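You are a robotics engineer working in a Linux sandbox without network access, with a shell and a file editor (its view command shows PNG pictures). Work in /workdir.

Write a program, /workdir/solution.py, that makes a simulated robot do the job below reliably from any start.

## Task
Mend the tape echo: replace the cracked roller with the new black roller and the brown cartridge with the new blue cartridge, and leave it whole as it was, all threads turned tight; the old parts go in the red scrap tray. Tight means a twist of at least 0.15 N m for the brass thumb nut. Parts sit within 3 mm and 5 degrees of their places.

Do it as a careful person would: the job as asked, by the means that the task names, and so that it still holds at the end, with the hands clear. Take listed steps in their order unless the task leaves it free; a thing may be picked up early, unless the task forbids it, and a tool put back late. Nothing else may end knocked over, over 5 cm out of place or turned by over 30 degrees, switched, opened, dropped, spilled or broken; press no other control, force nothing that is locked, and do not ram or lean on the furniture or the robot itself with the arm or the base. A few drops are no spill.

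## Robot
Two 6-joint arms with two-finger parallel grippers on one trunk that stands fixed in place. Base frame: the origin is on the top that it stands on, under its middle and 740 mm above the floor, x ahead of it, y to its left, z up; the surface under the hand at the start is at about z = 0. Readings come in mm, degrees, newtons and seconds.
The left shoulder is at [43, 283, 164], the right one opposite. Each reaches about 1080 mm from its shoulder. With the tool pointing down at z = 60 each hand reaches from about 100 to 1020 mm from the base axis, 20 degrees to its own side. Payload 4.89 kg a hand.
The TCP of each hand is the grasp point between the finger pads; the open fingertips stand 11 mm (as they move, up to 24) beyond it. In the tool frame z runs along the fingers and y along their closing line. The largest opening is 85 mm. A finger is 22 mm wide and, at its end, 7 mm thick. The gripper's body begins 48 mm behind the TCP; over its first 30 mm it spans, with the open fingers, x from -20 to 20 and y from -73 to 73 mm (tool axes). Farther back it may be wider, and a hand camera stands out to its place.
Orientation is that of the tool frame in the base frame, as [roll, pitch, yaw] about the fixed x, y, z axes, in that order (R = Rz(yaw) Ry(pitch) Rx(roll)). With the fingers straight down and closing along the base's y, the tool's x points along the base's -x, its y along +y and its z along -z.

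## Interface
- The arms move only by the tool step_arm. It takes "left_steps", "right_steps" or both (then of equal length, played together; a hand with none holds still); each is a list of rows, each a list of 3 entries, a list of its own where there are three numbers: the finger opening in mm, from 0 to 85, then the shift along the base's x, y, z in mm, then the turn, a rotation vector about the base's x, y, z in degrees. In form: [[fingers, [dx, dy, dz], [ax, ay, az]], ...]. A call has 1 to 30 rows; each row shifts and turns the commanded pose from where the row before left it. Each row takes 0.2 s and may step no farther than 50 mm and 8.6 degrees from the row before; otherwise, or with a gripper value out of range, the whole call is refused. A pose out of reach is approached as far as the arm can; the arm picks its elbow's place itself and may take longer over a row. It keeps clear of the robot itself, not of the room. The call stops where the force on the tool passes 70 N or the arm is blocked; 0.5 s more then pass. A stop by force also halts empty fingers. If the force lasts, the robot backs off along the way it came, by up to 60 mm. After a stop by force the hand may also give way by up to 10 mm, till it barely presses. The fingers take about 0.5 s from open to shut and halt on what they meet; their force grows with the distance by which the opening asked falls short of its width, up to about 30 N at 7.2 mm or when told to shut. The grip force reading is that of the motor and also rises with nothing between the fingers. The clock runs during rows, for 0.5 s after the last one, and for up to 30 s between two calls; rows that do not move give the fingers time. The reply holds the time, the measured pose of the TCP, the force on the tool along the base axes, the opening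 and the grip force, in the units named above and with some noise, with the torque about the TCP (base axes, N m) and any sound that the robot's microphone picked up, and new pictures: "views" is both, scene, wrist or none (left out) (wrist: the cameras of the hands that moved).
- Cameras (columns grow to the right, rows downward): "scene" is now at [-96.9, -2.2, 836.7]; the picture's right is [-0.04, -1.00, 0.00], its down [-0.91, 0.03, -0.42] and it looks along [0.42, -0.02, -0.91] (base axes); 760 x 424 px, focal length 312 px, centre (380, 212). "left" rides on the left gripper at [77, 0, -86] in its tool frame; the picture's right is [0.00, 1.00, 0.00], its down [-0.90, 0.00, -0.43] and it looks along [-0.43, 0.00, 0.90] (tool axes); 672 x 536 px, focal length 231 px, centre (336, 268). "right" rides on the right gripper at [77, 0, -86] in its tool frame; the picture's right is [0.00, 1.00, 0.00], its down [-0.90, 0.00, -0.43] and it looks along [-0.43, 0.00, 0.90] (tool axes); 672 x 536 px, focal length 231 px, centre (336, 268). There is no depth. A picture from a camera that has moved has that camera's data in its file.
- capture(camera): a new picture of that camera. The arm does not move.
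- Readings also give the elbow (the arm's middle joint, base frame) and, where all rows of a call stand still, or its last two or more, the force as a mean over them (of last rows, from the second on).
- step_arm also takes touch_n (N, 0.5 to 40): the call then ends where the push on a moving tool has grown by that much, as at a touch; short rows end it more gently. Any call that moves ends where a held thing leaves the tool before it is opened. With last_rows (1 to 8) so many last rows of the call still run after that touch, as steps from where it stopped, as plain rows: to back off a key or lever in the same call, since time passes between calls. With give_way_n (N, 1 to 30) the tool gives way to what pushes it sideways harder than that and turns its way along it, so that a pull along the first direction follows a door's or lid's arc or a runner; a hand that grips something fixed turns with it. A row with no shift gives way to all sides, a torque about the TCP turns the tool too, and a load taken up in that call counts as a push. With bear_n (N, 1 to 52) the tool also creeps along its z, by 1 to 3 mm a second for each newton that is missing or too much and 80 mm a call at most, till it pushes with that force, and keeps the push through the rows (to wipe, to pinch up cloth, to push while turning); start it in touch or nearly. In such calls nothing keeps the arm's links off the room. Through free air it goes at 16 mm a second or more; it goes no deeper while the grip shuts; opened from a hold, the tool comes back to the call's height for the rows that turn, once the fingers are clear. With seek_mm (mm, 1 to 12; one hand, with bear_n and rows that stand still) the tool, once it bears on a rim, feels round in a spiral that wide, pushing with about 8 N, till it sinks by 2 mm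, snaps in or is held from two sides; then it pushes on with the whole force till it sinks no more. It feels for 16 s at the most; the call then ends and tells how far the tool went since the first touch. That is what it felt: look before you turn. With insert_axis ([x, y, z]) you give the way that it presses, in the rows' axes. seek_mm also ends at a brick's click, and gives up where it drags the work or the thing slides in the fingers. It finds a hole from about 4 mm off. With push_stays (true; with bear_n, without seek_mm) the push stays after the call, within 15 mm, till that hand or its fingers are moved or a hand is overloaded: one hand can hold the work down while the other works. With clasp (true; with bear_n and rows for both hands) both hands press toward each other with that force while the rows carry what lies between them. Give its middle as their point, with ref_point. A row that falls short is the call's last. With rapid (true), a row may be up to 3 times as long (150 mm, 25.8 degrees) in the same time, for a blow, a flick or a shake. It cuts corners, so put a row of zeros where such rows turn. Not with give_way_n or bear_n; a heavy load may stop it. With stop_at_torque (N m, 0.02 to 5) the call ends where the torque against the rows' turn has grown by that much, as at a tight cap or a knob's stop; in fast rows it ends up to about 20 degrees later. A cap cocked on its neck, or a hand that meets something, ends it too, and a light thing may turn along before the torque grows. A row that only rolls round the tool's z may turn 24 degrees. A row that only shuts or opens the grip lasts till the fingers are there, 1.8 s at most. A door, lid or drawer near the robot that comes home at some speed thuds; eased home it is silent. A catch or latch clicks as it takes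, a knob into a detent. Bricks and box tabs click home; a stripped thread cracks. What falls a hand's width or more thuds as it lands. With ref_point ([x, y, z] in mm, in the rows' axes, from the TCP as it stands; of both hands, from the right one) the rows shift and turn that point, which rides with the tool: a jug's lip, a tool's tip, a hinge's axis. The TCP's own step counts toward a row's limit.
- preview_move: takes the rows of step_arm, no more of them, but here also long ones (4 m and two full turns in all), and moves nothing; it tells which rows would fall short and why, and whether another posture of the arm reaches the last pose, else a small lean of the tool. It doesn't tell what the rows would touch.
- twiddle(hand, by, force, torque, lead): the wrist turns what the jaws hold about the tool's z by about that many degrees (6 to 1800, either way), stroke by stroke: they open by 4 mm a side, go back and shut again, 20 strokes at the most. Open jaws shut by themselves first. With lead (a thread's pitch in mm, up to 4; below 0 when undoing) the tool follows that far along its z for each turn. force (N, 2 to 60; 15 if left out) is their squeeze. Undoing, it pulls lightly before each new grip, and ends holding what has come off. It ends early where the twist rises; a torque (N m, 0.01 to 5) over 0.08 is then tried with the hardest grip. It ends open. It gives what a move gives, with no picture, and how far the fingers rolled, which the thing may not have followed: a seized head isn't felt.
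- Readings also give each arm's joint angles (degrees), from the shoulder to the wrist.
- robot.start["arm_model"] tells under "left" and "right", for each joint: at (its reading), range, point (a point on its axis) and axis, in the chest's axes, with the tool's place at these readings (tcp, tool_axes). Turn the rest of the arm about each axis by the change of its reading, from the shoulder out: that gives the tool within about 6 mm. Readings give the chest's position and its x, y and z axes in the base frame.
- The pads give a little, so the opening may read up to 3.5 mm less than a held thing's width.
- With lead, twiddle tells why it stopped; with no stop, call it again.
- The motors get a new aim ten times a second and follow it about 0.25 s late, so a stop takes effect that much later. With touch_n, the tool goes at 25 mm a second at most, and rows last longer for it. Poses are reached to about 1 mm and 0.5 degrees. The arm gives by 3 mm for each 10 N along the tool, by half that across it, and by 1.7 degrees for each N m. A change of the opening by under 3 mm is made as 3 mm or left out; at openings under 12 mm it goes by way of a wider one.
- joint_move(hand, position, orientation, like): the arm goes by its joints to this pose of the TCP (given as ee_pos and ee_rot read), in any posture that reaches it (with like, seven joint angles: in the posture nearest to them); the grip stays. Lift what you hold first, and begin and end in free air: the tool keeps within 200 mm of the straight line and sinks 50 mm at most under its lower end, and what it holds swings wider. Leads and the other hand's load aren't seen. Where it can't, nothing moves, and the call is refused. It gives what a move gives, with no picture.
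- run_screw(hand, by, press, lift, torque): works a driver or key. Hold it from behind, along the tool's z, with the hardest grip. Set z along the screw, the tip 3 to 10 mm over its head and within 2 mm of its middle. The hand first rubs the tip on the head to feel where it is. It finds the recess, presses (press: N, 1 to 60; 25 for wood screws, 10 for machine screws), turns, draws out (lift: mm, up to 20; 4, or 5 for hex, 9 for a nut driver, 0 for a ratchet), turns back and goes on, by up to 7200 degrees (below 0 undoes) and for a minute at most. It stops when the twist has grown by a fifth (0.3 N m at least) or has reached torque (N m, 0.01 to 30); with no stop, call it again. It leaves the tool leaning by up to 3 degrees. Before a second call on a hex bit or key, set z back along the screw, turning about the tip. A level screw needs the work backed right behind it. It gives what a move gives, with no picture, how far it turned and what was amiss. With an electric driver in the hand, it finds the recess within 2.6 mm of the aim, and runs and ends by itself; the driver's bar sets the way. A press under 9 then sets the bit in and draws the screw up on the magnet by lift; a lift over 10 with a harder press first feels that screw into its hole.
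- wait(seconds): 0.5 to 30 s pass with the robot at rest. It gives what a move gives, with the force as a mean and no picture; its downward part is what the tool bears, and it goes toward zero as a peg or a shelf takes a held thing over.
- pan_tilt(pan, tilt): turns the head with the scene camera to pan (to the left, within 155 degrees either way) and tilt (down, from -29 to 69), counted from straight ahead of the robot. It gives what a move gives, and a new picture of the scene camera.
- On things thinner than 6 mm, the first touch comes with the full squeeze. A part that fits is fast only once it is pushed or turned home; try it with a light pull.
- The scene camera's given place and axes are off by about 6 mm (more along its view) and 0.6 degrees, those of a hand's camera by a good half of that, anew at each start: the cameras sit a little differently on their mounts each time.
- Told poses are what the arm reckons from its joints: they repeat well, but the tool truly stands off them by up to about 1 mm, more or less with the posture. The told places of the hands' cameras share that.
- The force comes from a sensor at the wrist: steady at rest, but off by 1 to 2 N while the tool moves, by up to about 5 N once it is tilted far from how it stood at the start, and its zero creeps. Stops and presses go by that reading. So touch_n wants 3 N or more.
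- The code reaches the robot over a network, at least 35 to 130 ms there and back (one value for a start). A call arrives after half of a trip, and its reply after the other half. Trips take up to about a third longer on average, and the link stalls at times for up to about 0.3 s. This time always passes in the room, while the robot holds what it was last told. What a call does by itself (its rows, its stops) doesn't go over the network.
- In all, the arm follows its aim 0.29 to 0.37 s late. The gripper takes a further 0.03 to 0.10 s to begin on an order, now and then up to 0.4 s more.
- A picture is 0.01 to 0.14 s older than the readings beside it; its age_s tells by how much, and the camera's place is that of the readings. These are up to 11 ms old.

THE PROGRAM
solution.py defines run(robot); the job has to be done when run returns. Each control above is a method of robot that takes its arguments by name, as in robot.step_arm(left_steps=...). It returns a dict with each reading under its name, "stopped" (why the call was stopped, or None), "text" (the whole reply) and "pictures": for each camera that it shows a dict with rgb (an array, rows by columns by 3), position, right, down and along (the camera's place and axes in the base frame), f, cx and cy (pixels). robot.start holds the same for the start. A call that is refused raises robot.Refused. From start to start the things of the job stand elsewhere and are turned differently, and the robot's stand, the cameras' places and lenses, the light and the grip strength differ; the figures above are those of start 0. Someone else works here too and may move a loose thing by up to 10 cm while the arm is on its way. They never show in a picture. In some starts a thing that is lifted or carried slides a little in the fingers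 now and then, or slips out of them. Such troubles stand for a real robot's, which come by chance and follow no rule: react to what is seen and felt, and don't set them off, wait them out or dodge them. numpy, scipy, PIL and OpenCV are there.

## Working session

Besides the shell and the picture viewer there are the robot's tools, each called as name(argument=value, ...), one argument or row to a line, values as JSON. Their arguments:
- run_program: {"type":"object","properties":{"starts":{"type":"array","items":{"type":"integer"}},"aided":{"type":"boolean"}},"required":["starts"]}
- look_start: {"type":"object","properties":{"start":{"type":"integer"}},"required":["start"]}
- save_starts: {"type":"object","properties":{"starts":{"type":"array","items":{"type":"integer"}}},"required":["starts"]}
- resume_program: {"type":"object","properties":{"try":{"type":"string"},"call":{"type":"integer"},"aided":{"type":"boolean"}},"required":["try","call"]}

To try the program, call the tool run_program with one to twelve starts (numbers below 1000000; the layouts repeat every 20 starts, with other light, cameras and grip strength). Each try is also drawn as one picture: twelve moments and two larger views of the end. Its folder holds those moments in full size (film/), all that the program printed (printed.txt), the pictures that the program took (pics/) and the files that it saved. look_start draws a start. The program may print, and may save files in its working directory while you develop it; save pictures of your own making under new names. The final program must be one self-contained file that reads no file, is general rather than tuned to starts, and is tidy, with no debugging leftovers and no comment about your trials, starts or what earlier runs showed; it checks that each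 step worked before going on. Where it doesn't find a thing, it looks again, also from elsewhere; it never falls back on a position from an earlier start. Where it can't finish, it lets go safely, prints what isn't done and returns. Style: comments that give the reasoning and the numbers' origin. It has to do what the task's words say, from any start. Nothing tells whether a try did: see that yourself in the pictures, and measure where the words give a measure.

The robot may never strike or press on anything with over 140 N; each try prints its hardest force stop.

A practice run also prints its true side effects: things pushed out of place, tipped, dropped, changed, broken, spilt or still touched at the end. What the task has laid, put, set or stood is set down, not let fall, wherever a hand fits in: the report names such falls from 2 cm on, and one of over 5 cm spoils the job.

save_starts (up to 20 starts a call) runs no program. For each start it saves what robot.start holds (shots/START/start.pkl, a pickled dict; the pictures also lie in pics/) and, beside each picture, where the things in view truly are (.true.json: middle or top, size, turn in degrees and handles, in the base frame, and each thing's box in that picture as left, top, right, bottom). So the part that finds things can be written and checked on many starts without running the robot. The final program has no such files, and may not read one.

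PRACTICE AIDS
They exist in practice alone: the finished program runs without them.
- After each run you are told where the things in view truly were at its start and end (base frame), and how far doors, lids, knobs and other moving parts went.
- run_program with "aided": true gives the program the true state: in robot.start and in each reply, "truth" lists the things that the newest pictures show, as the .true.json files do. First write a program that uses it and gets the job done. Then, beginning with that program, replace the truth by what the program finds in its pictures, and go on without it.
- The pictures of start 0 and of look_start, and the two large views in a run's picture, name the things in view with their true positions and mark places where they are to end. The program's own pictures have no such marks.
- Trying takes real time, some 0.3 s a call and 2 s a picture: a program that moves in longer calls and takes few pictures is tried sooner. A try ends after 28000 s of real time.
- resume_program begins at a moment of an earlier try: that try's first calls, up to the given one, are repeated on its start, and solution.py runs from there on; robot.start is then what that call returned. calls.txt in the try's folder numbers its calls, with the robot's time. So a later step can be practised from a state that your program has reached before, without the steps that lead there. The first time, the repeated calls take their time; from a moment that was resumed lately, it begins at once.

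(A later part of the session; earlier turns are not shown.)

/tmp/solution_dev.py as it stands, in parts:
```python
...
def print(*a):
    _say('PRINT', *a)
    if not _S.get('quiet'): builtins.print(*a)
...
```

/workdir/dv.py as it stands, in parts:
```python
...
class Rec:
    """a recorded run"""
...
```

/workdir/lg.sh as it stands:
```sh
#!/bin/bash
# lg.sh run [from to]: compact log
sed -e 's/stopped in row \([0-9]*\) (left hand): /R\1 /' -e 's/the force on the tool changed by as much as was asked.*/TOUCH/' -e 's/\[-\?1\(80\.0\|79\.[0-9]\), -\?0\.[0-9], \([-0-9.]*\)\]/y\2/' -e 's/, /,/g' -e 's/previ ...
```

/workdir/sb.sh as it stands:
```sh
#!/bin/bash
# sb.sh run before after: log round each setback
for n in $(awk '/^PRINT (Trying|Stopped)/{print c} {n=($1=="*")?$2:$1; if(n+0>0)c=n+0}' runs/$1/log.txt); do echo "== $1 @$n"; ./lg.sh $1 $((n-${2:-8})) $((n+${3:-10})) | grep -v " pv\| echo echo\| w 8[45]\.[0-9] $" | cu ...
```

run_program(
  starts=[100,133,136,118,119,140],
  aided=true,
)

```text
start 100: the program ran to its end; ended at 1007 s after 588 calls; force stops 0; side effects: none; picture: runs/036_start100/film.png
truly, at the start (base frame, mm): green tape echo middle [259.0, 18.0, 65.0], turned -96.0 degrees; new black roller middle [379.0, 260.0, 15.0], turned -101.0 degrees; blue cartridge middle [300.0, 354.0, 17.0], turned -74.0 degrees; cream head cover middle [287.0, 15.0, 107.0], turned -96.0 degrees; brass thumb nut middle [296.0, 99.0, 122.0], turned -96.0 degrees; brass thumb nut middle [277.0, -70.0, 122.0], turned -96.0 degrees; scrap tray top [314.0, -225.0, 4.0], turned -99.0 degrees; tape echo leaflet middle [580.0, 30.0, 133.0], turned -90.0 degrees; napkin middle [582.0, 412.0, 18.0], its own corners [[606.0, 521.0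, 1.0], [562.0, 439.0, 2.0], [546.0, 280.0, 1.0], [634.0, 389.0, 1.0]], 26% lying open; spares board middle [347.0, 288.0, 4.0], turned -97.0 degrees; red scrap tray middle [314.0, -225.0, 13.0], turned -99.0 degrees; green t-shirt middle [566.0, -347.0, 34.0], its own corners (two of the hem, then the upper outer ends) [[497.0, -347.0, 2.0], [554.0, -347.0, 1.0], [595.0, -441.0, 1.0], [507.0, -265.0, 5.0]], the middle of its top edge [657.0, -352.0, 2.0], 21% lying open
truly, at the end (base frame, mm): green tape echo middle [259.0, 18.0, 65.0], turned -96.0 degrees; cream head cover middle [286.0, 15.0, 107.0], turned -96.0 degrees; brass thumb nut middle [296.0, 99.0, 122.0], turned -53.0 degrees; brass thumb nut middle [277.0, -70.0, 122.0], turned -53.0 degrees; cracked roller middle [295.0, -180.0, 11.0], turned -149.0 degrees; brown cartridge middle [304.0, -236.0, 14.0], turned -90.0 degrees; scrap tray top [314.0, -225.0, 4.0], turned -99.0 degrees
The tape echo is mended, and the old parts are in the tray.

start 133: the program ran to its end; ended at 931 s after 611 calls; force stops 0; side effects: none; picture: runs/036_start133/film.png
truly, at the start (base frame, mm): green tape echo middle [199.0, -2.0, 65.0], turned -87.0 degrees; new black roller middle [254.0, 168.0, 15.0], turned -36.0 degrees; blue cartridge middle [356.0, 171.0, 17.0], turned 103.0 degrees; cream head cover middle [227.0, -1.0, 107.0], turned -87.0 degrees; brass thumb nut middle [223.0, 84.0, 122.0], turned -87.0 degrees; brass thumb nut middle [231.0, -86.0, 122.0], turned -87.0 degrees; scrap tray top [343.0, -252.0, 4.0], turned -87.0 degrees; tape echo leaflet middle [536.0, -46.0, 133.0], turned -91.0 degrees; green t-shirt middle [516.0, -397.0, 34.0], its own corners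 (two of the hem, then the upper outer ends) [[447.0, -397.0, 2.0], [504.0, -397.0, 1.0], [545.0, -491.0, 1.0], [457.0, -315.0, 5.0]], the middle of its top edge [607.0, -402.0, 2.0], 21% lying open; napkin middle [532.0, 362.0, 18.0], its own corners [[556.0, 471.0, 1.0], [512.0, 389.0, 2.0], [496.0, 230.0, 1.0], [584.0, 339.0, 1.0]], 26% lying open; spares board middle [300.0, 230.0, 4.0], turned -90.0 degrees; red scrap tray middle [343.0, -252.0, 13.0], turned -87.0 degrees
truly, at the end (base frame, mm): green tape echo middle [199.0, -2.0, 65.0], turned -87.0 degrees; cream head cover middle [227.0, -1.0, 107.0], turned -87.0 degrees; brass thumb nut middle [223.0, 84.0, 122.0], turned -42.0 degrees; brass thumb nut middle [231.0, -86.0, 122.0], turned 13.0 degrees; cracked roller middle [329.0, -210.0, 11.0], turned -73.0 degrees; brown cartridge middle [336.0, -261.0, 14.0], turned -90.0 degrees; scrap tray top [343.0, -252.0, 4.0], turned -87.0 degrees
Trying again: the fingers missed the red cap.
The tape echo is mended, and the old parts are in the tray.

start 136: the program ran to its end; ended at 1023 s after 627 calls; force stops 0; side effects: none; picture: runs/036_start136/film.png
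truly, at the start (base frame, mm): green tape echo middle [183.0, 46.0, 65.0], turned -88.0 degrees; new black roller middle [194.0, 260.0, 15.0], turned -3.0 degrees; blue cartridge middle [215.0, 355.0, 18.0], turned -16.0 degrees; cream head cover middle [211.0, 47.0, 107.0], turned -88.0 degrees; brass thumb nut middle [208.0, 132.0, 122.0], turned -88.0 degrees; brass thumb nut middle [215.0, -38.0, 122.0], turned -88.0 degrees; scrap tray top [222.0, -210.0, 4.0], turned -101.0 degrees; tape echo leaflet middle [435.0, 0.0, 133.0], turned -89.0 degrees; napkin middle [432.0, 412.0, 18.0], its own corners [[456.0, 521.0, 1.0], [412.0, 439.0, 2.0], [396.0, 280.0, 1.0], [484.0, 389.0, 1.0]], 26% lying open; green t-shirt middle [416.0, -347.0, 34.0], its own corners (two of the hem, then the upper outer ends) [[347.0, -347.0, 2.0], [404.0, -347.0, 1.0], [444.0, -441.0, 1.0], [357.0, -265.0, 5.0]], the middle of its top edge [507.0, -353.0, 2.0], 21% lying open
truly, at the end (base frame, mm): green tape echo middle [183.0, 46.0, 65.0], turned -87.0 degrees; cream head cover middle [211.0, 47.0, 107.0], turned -88.0 degrees; brass thumb nut middle [207.0, 132.0, 122.0], turned 33.0 degrees; brass thumb nut middle [215.0, -38.0, 122.0], turned -35.0 degrees; cracked roller middle [208.0, -172.0, 11.0], turned -74.0 degrees; brown cartridge middle [216.0, -220.0, 14.0], turned -90.0 degrees; scrap tray top [222.0, -210.0, 4.0], turned -101.0 degrees; tape echo leaflet middle [435.0, 0.0, 133.0], turned -89.0 degrees
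The tape echo is mended, and the old parts are in the tray.

start 118: the program ran to its end; ended at 912 s after 563 calls; force stops 0; side effects: none; picture: runs/036_start118/film.png
truly, at the start (base frame, mm): green tape echo middle [195.0, -53.0, 65.0], turned -91.0 degrees; new black roller middle [300.0, 125.0, 15.0], turned 27.0 degrees; blue cartridge middle [312.0, 230.0, 18.0], turned -74.0 degrees; cream head cover middle [223.0, -53.0, 107.0], turned -91.0 degrees; brass thumb nut middle [224.0, 32.0, 122.0], turned -91.0 degrees; brass thumb nut middle [221.0, -138.0, 122.0], turned -91.0 degrees; scrap tray top [324.0, -300.0, 4.0], turned -101.0 degrees; green t-shirt middle [516.0, -447.0, 34.0], its own corners (two of the hem, then the upper outer ends) [[447.0, -447.0, 2.0], [504.0, -447.0, 1.0], [545.0, -541.0, 1.0], [457.0, -365.0, 5.0]], the middle of its top edge [607.0, -452.0, 2.0], 21% lying open; tape echo leaflet middle [532.0, -110.0, 133.0], turned -91.0 degrees; spares board middle [318.0, 179.0, 4.0], turned -94.0 degrees; napkin middle [532.0, 312.0, 18.0], its own corners [[556.0, 421.0, 1.0], [512.0, 339.0, 2.0], [496.0, 180.0, 1.0], [584.0, 289.0, 1.0]], 26% lying open
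truly, at the end (base frame, mm): green tape echo middle [195.0, -52.0, 65.0], turned -91.0 degrees; cream head cover middle [223.0, -53.0, 107.0], turned -91.0 degrees; brass thumb nut middle [224.0, 32.0, 122.0], turned -46.0 degrees; brass thumb nut middle [221.0, -138.0, 122.0], turned -3.0 degrees; cracked roller middle [303.0, -260.0, 11.0], turned -89.0 degrees; brown cartridge middle [311.0, -316.0, 14.0], turned -90.0 degrees; scrap tray top [324.0, -300.0, 4.0], turned -101.0 degrees
The tape echo is mended, and the old parts are in the tray.

start 119: the program ran to its end; ended at 971 s after 636 calls; force stops 0; side effects: none; picture: runs/036_start119/film.png
truly, at the start (base frame, mm): green tape echo middle [242.0, -67.0, 65.0], turned -91.0 degrees; new black roller middle [418.0, 112.0, 15.0], turned -5.0 degrees; blue cartridge middle [388.0, 222.0, 18.0], turned 86.0 degrees; cream head cover middle [270.0, -67.0, 107.0], turned -91.0 degrees; brass thumb nut middle [272.0, 18.0, 122.0], turned -91.0 degrees; brass thumb nut middle [269.0, -152.0, 122.0], turned -91.0 degrees; scrap tray top [391.0, -314.0, 4.0], turned -81.0 degrees; green t-shirt middle [616.0, -447.0, 34.0], its own corners (two of the hem, then the upper outer ends) [[547.0, -447.0, 2.0], [604.0, -447.0, 1.0], [644.0, -541.0, 1.0], [557.0, -365.0, 5.0]], the middle of its top edge [707.0, -453.0, 2.0], 21% lying open; red scrap tray middle [391.0, -314.0, 13.0], turned -81.0 degrees; tape echo leaflet middle [630.0, -70.0, 133.0], turned -90.0 degrees; spares board middle [413.0, 178.0, 4.0], turned -77.0 degrees
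truly, at the end (base frame, mm): green tape echo middle [242.0, -67.0, 65.0], turned -91.0 degrees; cream head cover middle [270.0, -67.0, 107.0], turned -91.0 degrees; brass thumb nut middle [271.0, 18.0, 122.0], turned -44.0 degrees; brass thumb nut middle [269.0, -152.0, 122.0], turned -44.0 degrees; cracked roller middle [360.0, -284.0, 11.0], turned -90.0 degrees; brown cartridge middle [393.0, -340.0, 14.0], turned -90.0 degrees; scrap tray top [391.0, -315.0, 4.0], turned -81.0 degrees
The tape echo is mended, and the old parts are in the tray.

start 140: the program ran to its end; ended at 934 s after 587 calls; force stops 0; side effects: none; picture: runs/036_start140/film.png
truly, at the start (base frame, mm): green tape echo middle [259.0, 18.0, 65.0], turned -96.0 degrees; new black roller middle [379.0, 260.0, 15.0], turned -101.0 degrees; blue cartridge middle [300.0, 354.0, 17.0], turned -74.0 degrees; cream head cover middle [287.0, 15.0, 107.0], turned -96.0 degrees; brass thumb nut middle [296.0, 99.0, 122.0], turned -96.0 degrees; brass thumb nut middle [277.0, -70.0, 122.0], turned -96.0 degrees; scrap tray top [314.0, -225.0, 4.0], turned -99.0 degrees; tape echo leaflet middle [580.0, 30.0, 133.0], turned -90.0 degrees; green t-shirt middle [566.0, -347.0, 34.0], its own corners (two of the hem, then the upper outer ends) [[497.0, -347.0, 2.0], [554.0, -347.0, 1.0], [594.0, -441.0, 1.0], [507.0, -265.0, 5.0]], the middle of its top edge [657.0, -353.0, 2.0], 21% lying open; napkin middle [582.0, 412.0, 18.0], its own corners [[606.0, 521.0, 1.0], [562.0, 439.0, 2.0], [546.0, 280.0, 1.0], [634.0, 389.0, 1.0]], 26% lying open; spares board middle [347.0, 288.0, 4.0], turned -97.0 degrees; red scrap tray middle [314.0, -225.0, 13.0], turned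 -99.0 degrees
truly, at the end (base frame, mm): green tape echo middle [259.0, 18.0, 65.0], turned -96.0 degrees; cream head cover middle [287.0, 14.0, 107.0], turned -96.0 degrees; brass thumb nut middle [296.0, 99.0, 122.0], turned -34.0 degrees; brass thumb nut middle [277.0, -70.0, 122.0], turned -52.0 degrees; cracked roller middle [328.0, -187.0, 11.0], turned -119.0 degrees; brown cartridge middle [304.0, -236.0, 14.0], turned -105.0 degrees; scrap tray top [314.0, -225.0, 4.0], turned -99.0 degrees
The tape echo is mended, and the old parts are in the tray.
```

```bash
cd /workdir; python3 chk.py runs/036_* | cut -c1-200; ./sb.sh 036_start133 12 12 | cut -c1-170; python3 - <<'E'
from dv import *
import glob
for d in sorted(glob.glob('runs/036_*')):
    r=Rec(d[5:]); out=[]
    for i,(name,k,rep) in enumerate(r.calls):
        st=k.get('left_steps')
        if name=='step_arm' and st and st[0][0]==0 and 1.5<st[0][2][2]<5.5 and abs(st[0][1][0])<.2 and len(st) in (12,30) and 'left_width' in rep:
            out.append((len(st),rep['left_width'],rep['left_wrist_torque'][2],bool(rep['stopped'])))
    print(d[5:],out)
E
```

```text
100  roll 1.0/0/t0 cap 0.1/-0/t0 cart 0.2/0/t0 cove 0.8/0/t0 nutL 0.7/0/t0 nutR 1.1/0/t0 | pop snap 0.22+ 0.35+ 0.22+ 0.35+
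118  roll 0.4/0/t0 cap 0.9/-0/t0 cart 0.7/0/t0 cove 0.5/0/t0 nutL 0.7/0/t0 nutR 0.7/0/t0 | pop snap 0.22+ 0.35+ 0.22+ 0.35+
119  roll 1.4/0/t0 cap 0.7/-0/t0 cart 0.7/0/t0 cove 0.5/0/t0 nutL 0.7/0/t0 nutR 0.7/0/t0 | pop snap 0.22+ 0.35+ 0.22+ 0.35+
133  roll 1.2/0/t0 cap 0.6/-0/t0 cart 0.5/0/t0 cove 0.5/0/t0 nutL 0.6/0/t0 nutR 0.7/0/t0 | pop snap 0.22+ 0.35+ 0.22+ 0.35+
136  roll 0.6/0/t0 cap 0.6/-0/t0 cart 1.6/0/t0 cove 0.5/0/t0 nutL 0.6/0/t0 nutR 0.7/0/t0 | pop snap 0.22+ 0.35+ 0.22+ 0.35+
140  roll 1.1/0/t0 cap 0.1/-0/t0 cart 0.2/0/t0 cove 1.1/0/t0 nutL 0.7/0/t0 nutR 1.1/0/t0 | pop snap 0.22+ 0.35+ 0.22+ 0.35+
== 036_start133 @297
 * 288 inspect red cap 0.91 [383.9 -19.9 5. ] yaw -0.0 | err [-0.1 0.1 -0.5] t0 y-89.0
291 t459 step 13 [384.1,-19.2,66.4] y-177.4 F [0.1,-0.1,-0.4] w 30.0 
 * 292 confirm red cap 0.92 [383.8 -20.2 5. ] yaw -0.0 | err [-0.2 -0.2 -0.5] t0 y-89.0
293 t460 step 2 [383.5,-20.3,58.1] y-177.4 F [0.2,-0.1,0.2] w 30.0 
294 t463 step 9 touch_n=6 [383.5,-20.0,26.2] y-177.4 F [-0.3,0.4,-0.5] w 30.0 
 * 295 confirm red cap 0.02 [383.2 -20.2 5. ] yaw -0.0 | err [ 57.2 -64.2 -0.5] t0 y-94.0
296 t465 step 3 [383.5,-19.9,26.2] y-177.4 F [-0.3,0.5,-0.3] w 0.0 
297 t466 step 3 [383.5,-19.9,26.2] y-177.4 F [-0.1,0.6,-0.2] w 30.0 
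PRINT Trying again: the fingers missed the red cap.
299 t467 step 3 [383.5,-20.0,55.8] y-177.4 F [-0.1,-0.3,-1.2] w 30.0 
 * 305 inspect red cap 0.90 [326.9 44.5 5. ] yaw -0.0 | err [ 0.9 0.5 -0.5] t0 y-94.0
036_start100 [(30, 25.5, -0.03, False), (12, 24.1, -0.05, False), (30, 24.1, -0.01, False), (12, 25.5, -0.04, False)]
036_start118 [(30, 23.9, -0.02, False), (12, 25.6, -0.01, False), (30, 23.9, -0.03, False), (12, 25.6, -0.02, False)]
036_start119 [(30, 24.0, -0.02, False), (12, 25.6, 0.0, False), (30, 24.0, -0.01, False), (12, 25.6, -0.02, False)]
036_start133 [(30, 24.0, -0.01, False), (12, 25.7, -0.03, False), (30, 24.0, -0.01, False), (12, 25.7, 0.01, False)]
036_start136 [(30, 24.0, 0.02, False), (12, 25.6, 0.0, False), (30, 24.0, 0.0, False), (12, 25.6, -0.01, False)]
036_start140 [(30, 25.5, 0.0, False), (12, 24.1, -0.02, False), (30, 24.1, 0.02, False), (12, 25.5, 0.0, False)]
```

run_program(
  starts=[141,142,143,144,145,146,147,148,149,150,151,152],
  aided=true,
)

```text
start 141: the program ran to its end; ended at 919 s after 594 calls; force stops 0; side effects: none; picture: runs/037_start141/film.png
truly, at the start (base frame, mm): green tape echo middle [268.0, -62.0, 65.0], turned -102.0 degrees; new black roller middle [335.0, 162.0, 15.0], turned 32.0 degrees; blue cartridge middle [316.0, 255.0, 18.0], turned -9.0 degrees; cream head cover middle [295.0, -68.0, 107.0], turned -102.0 degrees; brass thumb nut middle [313.0, 15.0, 122.0], turned -102.0 degrees; brass thumb nut middle [277.0, -151.0, 122.0], turned -102.0 degrees; tape echo leaflet middle [530.0, -70.0, 133.0], turned -90.0 degrees; green t-shirt middle [516.0, -447.0, 34.0], its own corners (two of the hem, then the upper outer ends) [[447.0, -447.0, 2.0], [504.0, -447.0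, 1.0], [544.0, -541.0, 1.0], [457.0, -365.0, 5.0]], the middle of its top edge [607.0, -453.0, 2.0], 21% lying open; napkin middle [532.0, 312.0, 18.0], its own corners [[556.0, 421.0, 1.0], [512.0, 339.0, 2.0], [496.0, 180.0, 1.0], [584.0, 289.0, 1.0]], 26% lying open; spares board middle [297.0, 189.0, 4.0], turned -94.0 degrees
truly, at the end (base frame, mm): green tape echo middle [268.0, -62.0, 65.0], turned -102.0 degrees; cream head cover middle [295.0, -68.0, 107.0], turned -102.0 degrees; brass thumb nut middle [313.0, 15.0, 122.0], turned -24.0 degrees; brass thumb nut middle [277.0, -151.0, 122.0], turned -47.0 degrees; cracked roller middle [272.0, -280.0, 11.0], turned -72.0 degrees; brown cartridge middle [265.0, -340.0, 14.0], turned -90.0 degrees; scrap tray top [255.0, -328.0, 4.0], turned -89.0 degrees
Trying again: stopped in row 5 (left hand): the held thing left the tool; the commanded pose is now the measured one.
The tape echo is mended, and the old parts are in the tray.

start 142: the program ran to its end; ended at 1000 s after 663 calls; force stops 0; side effects: none; picture: runs/037_start142/film.png
truly, at the start (base frame, mm): green tape echo middle [253.0, 31.0, 65.0], turned -100.0 degrees; new black roller middle [367.0, 203.0, 13.0], turned 81.0 degrees; blue cartridge middle [453.0, 232.0, 18.0], turned -48.0 degrees; cream head cover middle [281.0, 27.0, 107.0], turned -100.0 degrees; brass thumb nut middle [295.0, 111.0, 122.0], turned -100.0 degrees; brass thumb nut middle [266.0, -57.0, 122.0], turned -100.0 degrees; scrap tray top [435.0, -223.0, 4.0], turned -95.0 degrees; red scrap tray middle [435.0, -223.0, 13.0], turned -95.0 degrees; green t-shirt middle [616.0, -347.0, 34.0], its own corners (two of the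 hem, then the upper outer ends) [[547.0, -347.0, 2.0], [604.0, -347.0, 1.0], [644.0, -441.0, 1.0], [557.0, -265.0, 5.0]], the middle of its top edge [707.0, -353.0, 2.0], 21% lying open; tape echo leaflet middle [631.0, 32.0, 133.0], turned -90.0 degrees; spares board middle [403.0, 280.0, 4.0], turned -93.0 degrees; napkin middle [632.0, 412.0, 18.0], its own corners [[656.0, 521.0, 1.0], [612.0, 439.0, 2.0], [596.0, 280.0, 1.0], [684.0, 389.0, 1.0]], 26% lying open
truly, at the end (base frame, mm): green tape echo middle [253.0, 32.0, 65.0], turned -100.0 degrees; cream head cover middle [280.0, 26.0, 107.0], turned -100.0 degrees; brass thumb nut middle [294.0, 111.0, 122.0], turned 170.0 degrees; brass thumb nut middle [266.0, -57.0, 122.0], turned -145.0 degrees; cracked roller middle [400.0, -180.0, 11.0], turned -74.0 degrees; brown cartridge middle [425.0, -229.0, 14.0], turned -91.0 degrees; scrap tray top [435.0, -223.0, 4.0], turned -95.0 degrees
Trying again: stopped in row 14 (left hand): the held thing left the tool; the commanded pose is now the measured one.
Trying again: stopped in row 9 (left hand): the held thing left the tool; the commanded pose is now the measured one.
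The tape echo is mended, and the old parts are in the tray.

start 143: the program ran to its end; ended at 939 s after 575 calls; force stops 0; side effects: none; picture: runs/037_start143/film.png
truly, at the start (base frame, mm): green tape echo middle [286.0, 31.0, 65.0], turned -93.0 degrees; new black roller middle [402.0, 259.0, 15.0], turned 96.0 degrees; blue cartridge middle [322.0, 325.0, 18.0], turned -105.0 degrees; cream head cover middle [314.0, 30.0, 107.0], turned -93.0 degrees; brass thumb nut middle [318.0, 115.0, 122.0], turned -93.0 degrees; brass thumb nut middle [310.0, -55.0, 122.0], turned -93.0 degrees; scrap tray top [323.0, -228.0, 4.0], turned -117.0 degrees; green t-shirt middle [566.0, -347.0, 34.0], its own corners (two of the hem, then the upper outer ends) [[497.0, -347.0, 2.0], [554.0, -347.0, 1.0], [594.0, -441.0, 1.0], [507.0, -265.0, 5.0]], the middle of its top edge [657.0, -353.0, 2.0], 21% lying open; tape echo leaflet middle [585.0, 51.0, 133.0], turned -90.0 degrees; napkin middle [582.0, 412.0, 18.0], its own corners [[606.0, 521.0, 1.0], [562.0, 439.0, 2.0], [546.0, 280.0, 1.0], [634.0, 389.0, 1.0]], 26% lying open; spares board middle [351.0, 285.0, 4.0], turned -86.0 degrees; red scrap tray middle [323.0, -228.0, 13.0], turned -117.0 degrees
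truly, at the end (base frame, mm): green tape echo middle [286.0, 31.0, 65.0], turned -93.0 degrees; cream head cover middle [314.0, 30.0, 107.0], turned -93.0 degrees; brass thumb nut middle [318.0, 115.0, 122.0], turned -45.0 degrees; brass thumb nut middle [310.0, -55.0, 122.0], turned -21.0 degrees; cracked roller middle [326.0, -161.0, 11.0], turned 68.0 degrees; brown cartridge middle [321.0, -231.0, 14.0], turned -89.0 degrees; scrap tray top [326.0, -212.0, 4.0], turned -117.0 degrees; tape echo leaflet middle [585.0, 51.0, 133.0], turned -90.0 degrees
The tape echo is mended, and the old parts are in the tray.

start 144: the program ran to its end; ended at 904 s after 595 calls; force stops 0; side effects: none; picture: runs/037_start144/film.png
truly, at the start (base frame, mm): green tape echo middle [208.0, -31.0, 65.0], turned -79.0 degrees; new black roller middle [331.0, 163.0, 15.0], turned -176.0 degrees; blue cartridge middle [332.0, 313.0, 17.0], turned -102.0 degrees; cream head cover middle [235.0, -26.0, 107.0], turned -79.0 degrees; brass thumb nut middle [219.0, 58.0, 122.0], turned -79.0 degrees; brass thumb nut middle [251.0, -109.0, 122.0], turned -79.0 degrees; scrap tray top [331.0, -275.0, 4.0], turned -90.0 degrees; green t-shirt middle [566.0, -397.0, 34.0], its own corners (two of the hem, then the upper outer ends) [[497.0, -397.0, 2.0], [554.0, -397.0, 1.0], [594.0, -491.0, 1.0], [507.0, -315.0, 5.0]], the middle of its top edge [657.0, -403.0, 2.0], 21% lying open; tape echo leaflet middle [580.0, -20.0, 133.0], turned -90.0 degrees; napkin middle [582.0, 362.0, 18.0], its own corners [[606.0, 471.0, 1.0], [562.0, 389.0, 2.0], [546.0, 230.0, 1.0], [634.0, 339.0, 1.0]], 26% lying open; spares board middle [345.0, 232.0, 4.0], turned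 -87.0 degrees; red scrap tray middle [331.0, -275.0, 13.0], turned -90.0 degrees
truly, at the end (base frame, mm): green tape echo middle [208.0, -31.0, 65.0], turned -79.0 degrees; cream head cover middle [235.0, -27.0, 107.0], turned -80.0 degrees; brass thumb nut middle [219.0, 58.0, 122.0], turned 24.0 degrees; brass thumb nut middle [251.0, -109.0, 122.0], turned 48.0 degrees; cracked roller middle [312.0, -234.0, 11.0], turned -73.0 degrees; brown cartridge middle [320.0, -284.0, 14.0], turned -90.0 degrees; scrap tray top [331.0, -275.0, 4.0], turned -90.0 degrees
The tape echo is mended, and the old parts are in the tray.

start 145: the program ran to its end; ended at 982 s after 621 calls; force stops 0; side effects: none; picture: runs/037_start145/film.png
truly, at the start (base frame, mm): green tape echo middle [235.0, -68.0, 65.0], turned -98.0 degrees; new black roller middle [444.0, 103.0, 12.0], turned 172.0 degrees; blue cartridge middle [252.0, 256.0, 10.0], turned -20.0 degrees; cream head cover middle [263.0, -71.0, 107.0], turned -98.0 degrees; brass thumb nut middle [275.0, 13.0, 122.0], turned -98.0 degrees; brass thumb nut middle [251.0, -156.0, 122.0], turned -98.0 degrees; scrap tray top [362.0, -306.0, 4.0], turned -92.0 degrees; green t-shirt middle [616.0, -447.0, 34.0], its own corners (two of the hem, then the upper outer ends) [[547.0, -447.0, 2.0], [604.0, -447.0, 1.0], [644.0, -541.0, 1.0], [557.0, -365.0, 5.0]], the middle of its top edge [707.0, -453.0, 2.0], 21% lying open; red scrap tray middle [362.0, -306.0, 13.0], turned -92.0 degrees; tape echo leaflet middle [633.0, -68.0, 133.0], turned -92.0 degrees; spares board middle [432.0, 185.0, 4.0], turned -96.0 degrees
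truly, at the end (base frame, mm): green tape echo middle [235.0, -67.0, 65.0], turned -98.0 degrees; cream head cover middle [263.0, -70.0, 107.0], turned -97.0 degrees; brass thumb nut middle [274.0, 13.0, 122.0], turned -33.0 degrees; brass thumb nut middle [251.0, -155.0, 122.0], turned -35.0 degrees; cracked roller middle [335.0, -269.0, 11.0], turned -89.0 degrees; brown cartridge middle [368.0, -325.0, 14.0], turned -90.0 degrees; scrap tray top [362.0, -306.0, 4.0], turned -92.0 degrees
The tape echo is mended, and the old parts are in the tray.

start 146: the program ran to its end; ended at 897 s after 583 calls; force stops 0; side effects: none; picture: runs/037_start146/film.png
truly, at the start (base frame, mm): green tape echo middle [184.0, -76.0, 65.0], turned -97.0 degrees; new black roller middle [275.0, 169.0, 13.0], turned 20.0 degrees; blue cartridge middle [350.0, 256.0, 18.0], turned 15.0 degrees; cream head cover middle [212.0, -79.0, 107.0], turned -97.0 degrees; brass thumb nut middle [222.0, 5.0, 122.0], turned -97.0 degrees; brass thumb nut middle [202.0, -163.0, 122.0], turned -97.0 degrees; scrap tray top [307.0, -325.0, 4.0], turned -78.0 degrees; tape echo leaflet middle [533.0, -65.0, 133.0], turned -90.0 degrees; green t-shirt middle [516.0, -447.0, 34.0], its own corners (two of the hem, then the upper outer ends) [[447.0, -447.0, 2.0], [504.0, -447.0, 1.0], [545.0, -541.0, 1.0], [457.0, -365.0, 5.0]], the middle of its top edge [607.0, -452.0, 2.0], 21% lying open; napkin middle [532.0, 312.0, 18.0], its own corners [[556.0, 421.0, 1.0], [512.0, 339.0, 2.0], [496.0, 180.0, 1.0], [584.0, 289.0, 1.0]], 26% lying open; red scrap tray middle [307.0, -325.0, 13.0], turned -78.0 degrees; spares board middle [331.0, 187.0, 4.0], turned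 -93.0 degrees
truly, at the end (base frame, mm): green tape echo middle [184.0, -75.0, 65.0], turned -97.0 degrees; cream head cover middle [212.0, -79.0, 107.0], turned -97.0 degrees; brass thumb nut middle [222.0, 6.0, 122.0], turned -54.0 degrees; brass thumb nut middle [202.0, -163.0, 122.0], turned -55.0 degrees; cracked roller middle [289.0, -292.0, 11.0], turned -87.0 degrees; brown cartridge middle [305.0, -349.0, 14.0], turned -90.0 degrees; scrap tray top [307.0, -326.0, 4.0], turned -78.0 degrees
The tape echo is mended, and the old parts are in the tray.

start 147: the program ran to its end; ended at 917 s after 582 calls; force stops 0; side effects: none; picture: runs/037_start147/film.png
truly, at the start (base frame, mm): green tape echo middle [266.0, -68.0, 65.0], turned -95.0 degrees; new black roller middle [366.0, 185.0, 15.0], turned -91.0 degrees; blue cartridge middle [422.0, 255.0, 18.0], turned -59.0 degrees; cream head cover middle [294.0, -70.0, 107.0], turned -95.0 degrees; brass thumb nut middle [302.0, 14.0, 122.0], turned -95.0 degrees; brass thumb nut middle [287.0, -155.0, 122.0], turned -95.0 degrees; scrap tray top [400.0, -330.0, 4.0], turned -79.0 degrees; tape echo leaflet middle [630.0, -77.0, 133.0], turned -90.0 degrees; green t-shirt middle [616.0, -447.0, 34.0], its own corners (two of the hem, then the upper outer ends) [[547.0, -447.0, 2.0], [604.0, -447.0, 1.0], [645.0, -541.0, 1.0], [557.0, -365.0, 5.0]], the middle of its top edge [707.0, -452.0, 2.0], 21% lying open; red scrap tray middle [400.0, -330.0, 13.0], turned -79.0 degrees; spares board middle [415.0, 186.0, 4.0], turned -93.0 degrees; napkin middle [632.0, 312.0, 18.0], its own corners [[656.0, 421.0, 1.0], [612.0, 339.0, 2.0], [596.0, 180.0, 1.0], [684.0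, 289.0, 1.0]], 26% lying open
truly, at the end (base frame, mm): green tape echo middle [266.0, -68.0, 65.0], turned -95.0 degrees; cream head cover middle [294.0, -71.0, 107.0], turned -95.0 degrees; brass thumb nut middle [301.0, 14.0, 122.0], turned -48.0 degrees; brass thumb nut middle [287.0, -155.0, 122.0], turned -17.0 degrees; cracked roller middle [367.0, -300.0, 11.0], turned -90.0 degrees; brown cartridge middle [409.0, -349.0, 14.0], turned -91.0 degrees; scrap tray top [400.0, -330.0, 4.0], turned -79.0 degrees
The tape echo is mended, and the old parts are in the tray.

start 148: the program ran to its end; ended at 957 s after 586 calls; force stops 0; side effects: none; picture: runs/037_start148/film.png
truly, at the start (base frame, mm): green tape echo middle [225.0, -59.0, 65.0], turned -98.0 degrees; new black roller middle [364.0, 161.0, 15.0], turned 144.0 degrees; blue cartridge middle [443.0, 242.0, 18.0], turned 14.0 degrees; cream head cover middle [252.0, -63.0, 107.0], turned -98.0 degrees; brass thumb nut middle [265.0, 21.0, 122.0], turned -98.0 degrees; brass thumb nut middle [240.0, -147.0, 122.0], turned -98.0 degrees; scrap tray top [400.0, -321.0, 4.0], turned -112.0 degrees; tape echo leaflet middle [631.0, -75.0, 133.0], turned -92.0 degrees; spares board middle [400.0, 180.0, 4.0], turned -90.0 degrees; red scrap tray middle [400.0, -321.0, 13.0], turned -112.0 degrees; napkin middle [632.0, 312.0, 18.0], its own corners [[656.0, 421.0, 1.0], [612.0, 339.0, 2.0], [596.0, 180.0, 1.0], [684.0, 289.0, 1.0]], 26% lying open; green t-shirt middle [616.0, -447.0, 34.0], its own corners (two of the hem, then the upper outer ends) [[547.0, -447.0, 2.0], [604.0, -447.0, 1.0], [645.0, -541.0, 1.0], [557.0, -365.0, 5.0]], the middle of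 its top edge [707.0, -452.0, 2.0], 21% lying open
truly, at the end (base frame, mm): green tape echo middle [225.0, -59.0, 65.0], turned -98.0 degrees; cream head cover middle [252.0, -64.0, 107.0], turned -98.0 degrees; brass thumb nut middle [265.0, 21.0, 122.0], turned 57.0 degrees; brass thumb nut middle [240.0, -147.0, 122.0], turned -28.0 degrees; cracked roller middle [393.0, -276.0, 11.0], turned -104.0 degrees; brown cartridge middle [393.0, -332.0, 14.0], turned -90.0 degrees; scrap tray top [400.0, -321.0, 4.0], turned -112.0 degrees
The tape echo is mended, and the old parts are in the tray.

start 149: the program ran to its end; ended at 1147 s after 787 calls; force stops 0; side effects: none; picture: runs/037_start149/film.png
truly, at the start (base frame, mm): green tape echo middle [242.0, -60.0, 65.0], turned -88.0 degrees; new black roller middle [408.0, 124.0, 15.0], turned -78.0 degrees; blue cartridge middle [393.0, 232.0, 18.0], turned 169.0 degrees; cream head cover middle [270.0, -59.0, 107.0], turned -88.0 degrees; brass thumb nut middle [267.0, 26.0, 122.0], turned -88.0 degrees; brass thumb nut middle [273.0, -144.0, 122.0], turned -88.0 degrees; scrap tray top [380.0, -319.0, 4.0], turned -105.0 degrees; tape echo leaflet middle [633.0, -78.0, 133.0], turned -91.0 degrees; green t-shirt middle [616.0, -447.0, 34.0], its own corners (two of the hem, then the upper outer ends) [[547.0, -447.0, 2.0], [604.0, -447.0, 1.0], [645.0, -541.0, 1.0], [557.0, -365.0, 5.0]], the middle of its top edge [707.0, -452.0, 2.0], 21% lying open; red scrap tray middle [380.0, -319.0, 13.0], turned -105.0 degrees; spares board middle [370.0, 178.0, 4.0], turned -96.0 degrees; napkin middle [632.0, 312.0, 18.0], its own corners [[656.0, 421.0, 1.0], [612.0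, 339.0, 2.0], [596.0, 180.0, 1.0], [684.0, 289.0, 1.0]], 26% lying open
truly, at the end (base frame, mm): green tape echo middle [242.0, -60.0, 65.0], turned -88.0 degrees; cream head cover middle [270.0, -59.0, 107.0], turned -88.0 degrees; brass thumb nut middle [266.0, 26.0, 122.0], turned -43.0 degrees; brass thumb nut middle [273.0, -144.0, 122.0], turned -106.0 degrees; cracked roller middle [361.0, -275.0, 11.0], turned -74.0 degrees; brown cartridge middle [377.0, -324.0, 14.0], turned -90.0 degrees; scrap tray top [380.0, -319.0, 4.0], turned -105.0 degrees
Trying again: stopped in row 12 (left hand): the held thing left the tool; the commanded pose is now the measured one.
Trying again: stopped in row 18 (left hand): the held thing left the tool; the commanded pose is now the measured one.
Trying again: stopped in row 5 (left hand): the held thing left the tool; the commanded pose is now the measured one.
Trying again: the right thumb nut has moved.
Trying again: the right thumb nut does not stay upright.
The tape echo is mended, and the old parts are in the tray.

start 150: the program ran to its end; ended at 914 s after 569 calls; force stops 0; side effects: none; picture: runs/037_start150/film.png
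truly, at the start (base frame, mm): green tape echo middle [178.0, -78.0, 65.0], turned -82.0 degrees; new black roller middle [272.0, 168.0, 15.0], turned 73.0 degrees; blue cartridge middle [312.0, 245.0, 18.0], turned 133.0 degrees; cream head cover middle [206.0, -74.0, 107.0], turned -82.0 degrees; brass thumb nut middle [194.0, 10.0, 122.0], turned -82.0 degrees; brass thumb nut middle [217.0, -158.0, 122.0], turned -82.0 degrees; scrap tray top [326.0, -326.0, 4.0], turned -102.0 degrees; tape echo leaflet middle [530.0, -70.0, 133.0], turned -90.0 degrees; green t-shirt middle [516.0, -447.0, 34.0], its own corners (two of the hem, then the upper outer ends) [[447.0, -447.0, 2.0], [504.0, -447.0, 1.0], [544.0, -541.0, 1.0], [457.0, -365.0, 5.0]], the middle of its top edge [607.0, -453.0, 2.0], 21% lying open
truly, at the end (base frame, mm): green tape echo middle [178.0, -78.0, 65.0], turned -82.0 degrees; cream head cover middle [206.0, -75.0, 107.0], turned -82.0 degrees; brass thumb nut middle [194.0, 10.0, 122.0], turned 23.0 degrees; brass thumb nut middle [217.0, -159.0, 122.0], turned 25.0 degrees; cracked roller middle [304.0, -284.0, 11.0], turned -74.0 degrees; brown cartridge middle [320.0, -332.0, 14.0], turned -90.0 degrees; scrap tray top [326.0, -326.0, 4.0], turned -102.0 degrees
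The tape echo is mended, and the old parts are in the tray.

start 151: the program ran to its end; ended at 903 s after 587 calls; force stops 0; side effects: none; picture: runs/037_start151/film.png
truly, at the start (base frame, mm): green tape echo middle [178.0, 37.0, 65.0], turned -78.0 degrees; new black roller middle [355.0, 310.0, 15.0], turned -171.0 degrees; blue cartridge middle [260.0, 340.0, 18.0], turned 73.0 degrees; cream head cover middle [205.0, 43.0, 107.0], turned -78.0 degrees; brass thumb nut middle [187.0, 126.0, 122.0], turned -78.0 degrees; brass thumb nut middle [223.0, -40.0, 122.0], turned -78.0 degrees; scrap tray top [294.0, -219.0, 4.0], turned -96.0 degrees; tape echo leaflet middle [530.0, 1.0, 133.0], turned -88.0 degrees; napkin middle [532.0, 412.0, 18.0], its own corners [[556.0, 521.0, 1.0], [512.0, 439.0, 2.0], [496.0, 280.0, 1.0], [584.0, 389.0, 1.0]], 26% lying open; spares board middle [309.0, 290.0, 4.0], turned -86.0 degrees; green t-shirt middle [516.0, -347.0, 34.0], its own corners (two of the hem, then the upper outer ends) [[447.0, -347.0, 2.0], [504.0, -347.0, 1.0], [545.0, -441.0, 1.0], [457.0, -265.0, 5.0]], the middle of its top edge [607.0, -352.0, 2.0], 21% lying open; red scrap tray middle [294.0, -219.0, 13.0], turned -96.0 degrees
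truly, at the end (base frame, mm): green tape echo middle [178.0, 37.0, 65.0], turned -78.0 degrees; cream head cover middle [205.0, 43.0, 107.0], turned -78.0 degrees; brass thumb nut middle [187.0, 126.0, 122.0], turned 24.0 degrees; brass thumb nut middle [223.0, -40.0, 122.0], turned 67.0 degrees; cracked roller middle [288.0, -177.0, 11.0], turned -73.0 degrees; brown cartridge middle [282.0, -228.0, 14.0], turned -90.0 degrees; scrap tray top [294.0, -219.0, 4.0], turned -96.0 degrees; tape echo leaflet middle [530.0, 1.0, 133.0], turned -88.0 degrees
The tape echo is mended, and the old parts are in the tray.

start 152: the program ran to its end; ended at 1075 s after 633 calls; force stops 0; side effects: none; picture: runs/037_start152/film.png
truly, at the start (base frame, mm): green tape echo middle [189.0, 35.0, 65.0], turned -77.0 degrees; new black roller middle [216.0, 283.0, 15.0], turned 73.0 degrees; blue cartridge middle [243.0, 352.0, 16.0], turned 75.0 degrees; cream head cover middle [216.0, 42.0, 107.0], turned -77.0 degrees; brass thumb nut middle [197.0, 125.0, 122.0], turned -77.0 degrees; brass thumb nut middle [235.0, -41.0, 122.0], turned -77.0 degrees; scrap tray top [226.0, -229.0, 4.0], turned -108.0 degrees; tape echo leaflet middle [430.0, 30.0, 133.0], turned -90.0 degrees; green t-shirt middle [416.0, -347.0, 34.0], its own corners (two of the hem, then the upper outer ends) [[347.0, -347.0, 2.0], [404.0, -347.0, 1.0], [444.0, -441.0, 1.0], [357.0, -265.0, 5.0]], the middle of its top edge [507.0, -353.0, 2.0], 21% lying open; napkin middle [432.0, 412.0, 18.0], its own corners [[456.0, 521.0, 1.0], [412.0, 439.0, 2.0], [396.0, 280.0, 1.0], [484.0, 389.0, 1.0]], 26% lying open
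truly, at the end (base frame, mm): green tape echo middle [189.0, 35.0, 65.0], turned -77.0 degrees; cream head cover middle [216.0, 41.0, 107.0], turned -77.0 degrees; brass thumb nut middle [197.0, 125.0, 122.0], turned -31.0 degrees; brass thumb nut middle [235.0, -41.0, 122.0], turned 1.0 degrees; cracked roller middle [217.0, -189.0, 11.0], turned -90.0 degrees; brown cartridge middle [217.0, -244.0, 14.0], turned -90.0 degrees; scrap tray top [226.0, -229.0, 4.0], turned -108.0 degrees; tape echo leaflet middle [430.0, 30.0, 133.0], turned -90.0 degrees
Trying again: stopped in row 5 (left hand): the held thing left the tool; the commanded pose is now the measured one.
The tape echo is mended, and the old parts are in the tray.
```

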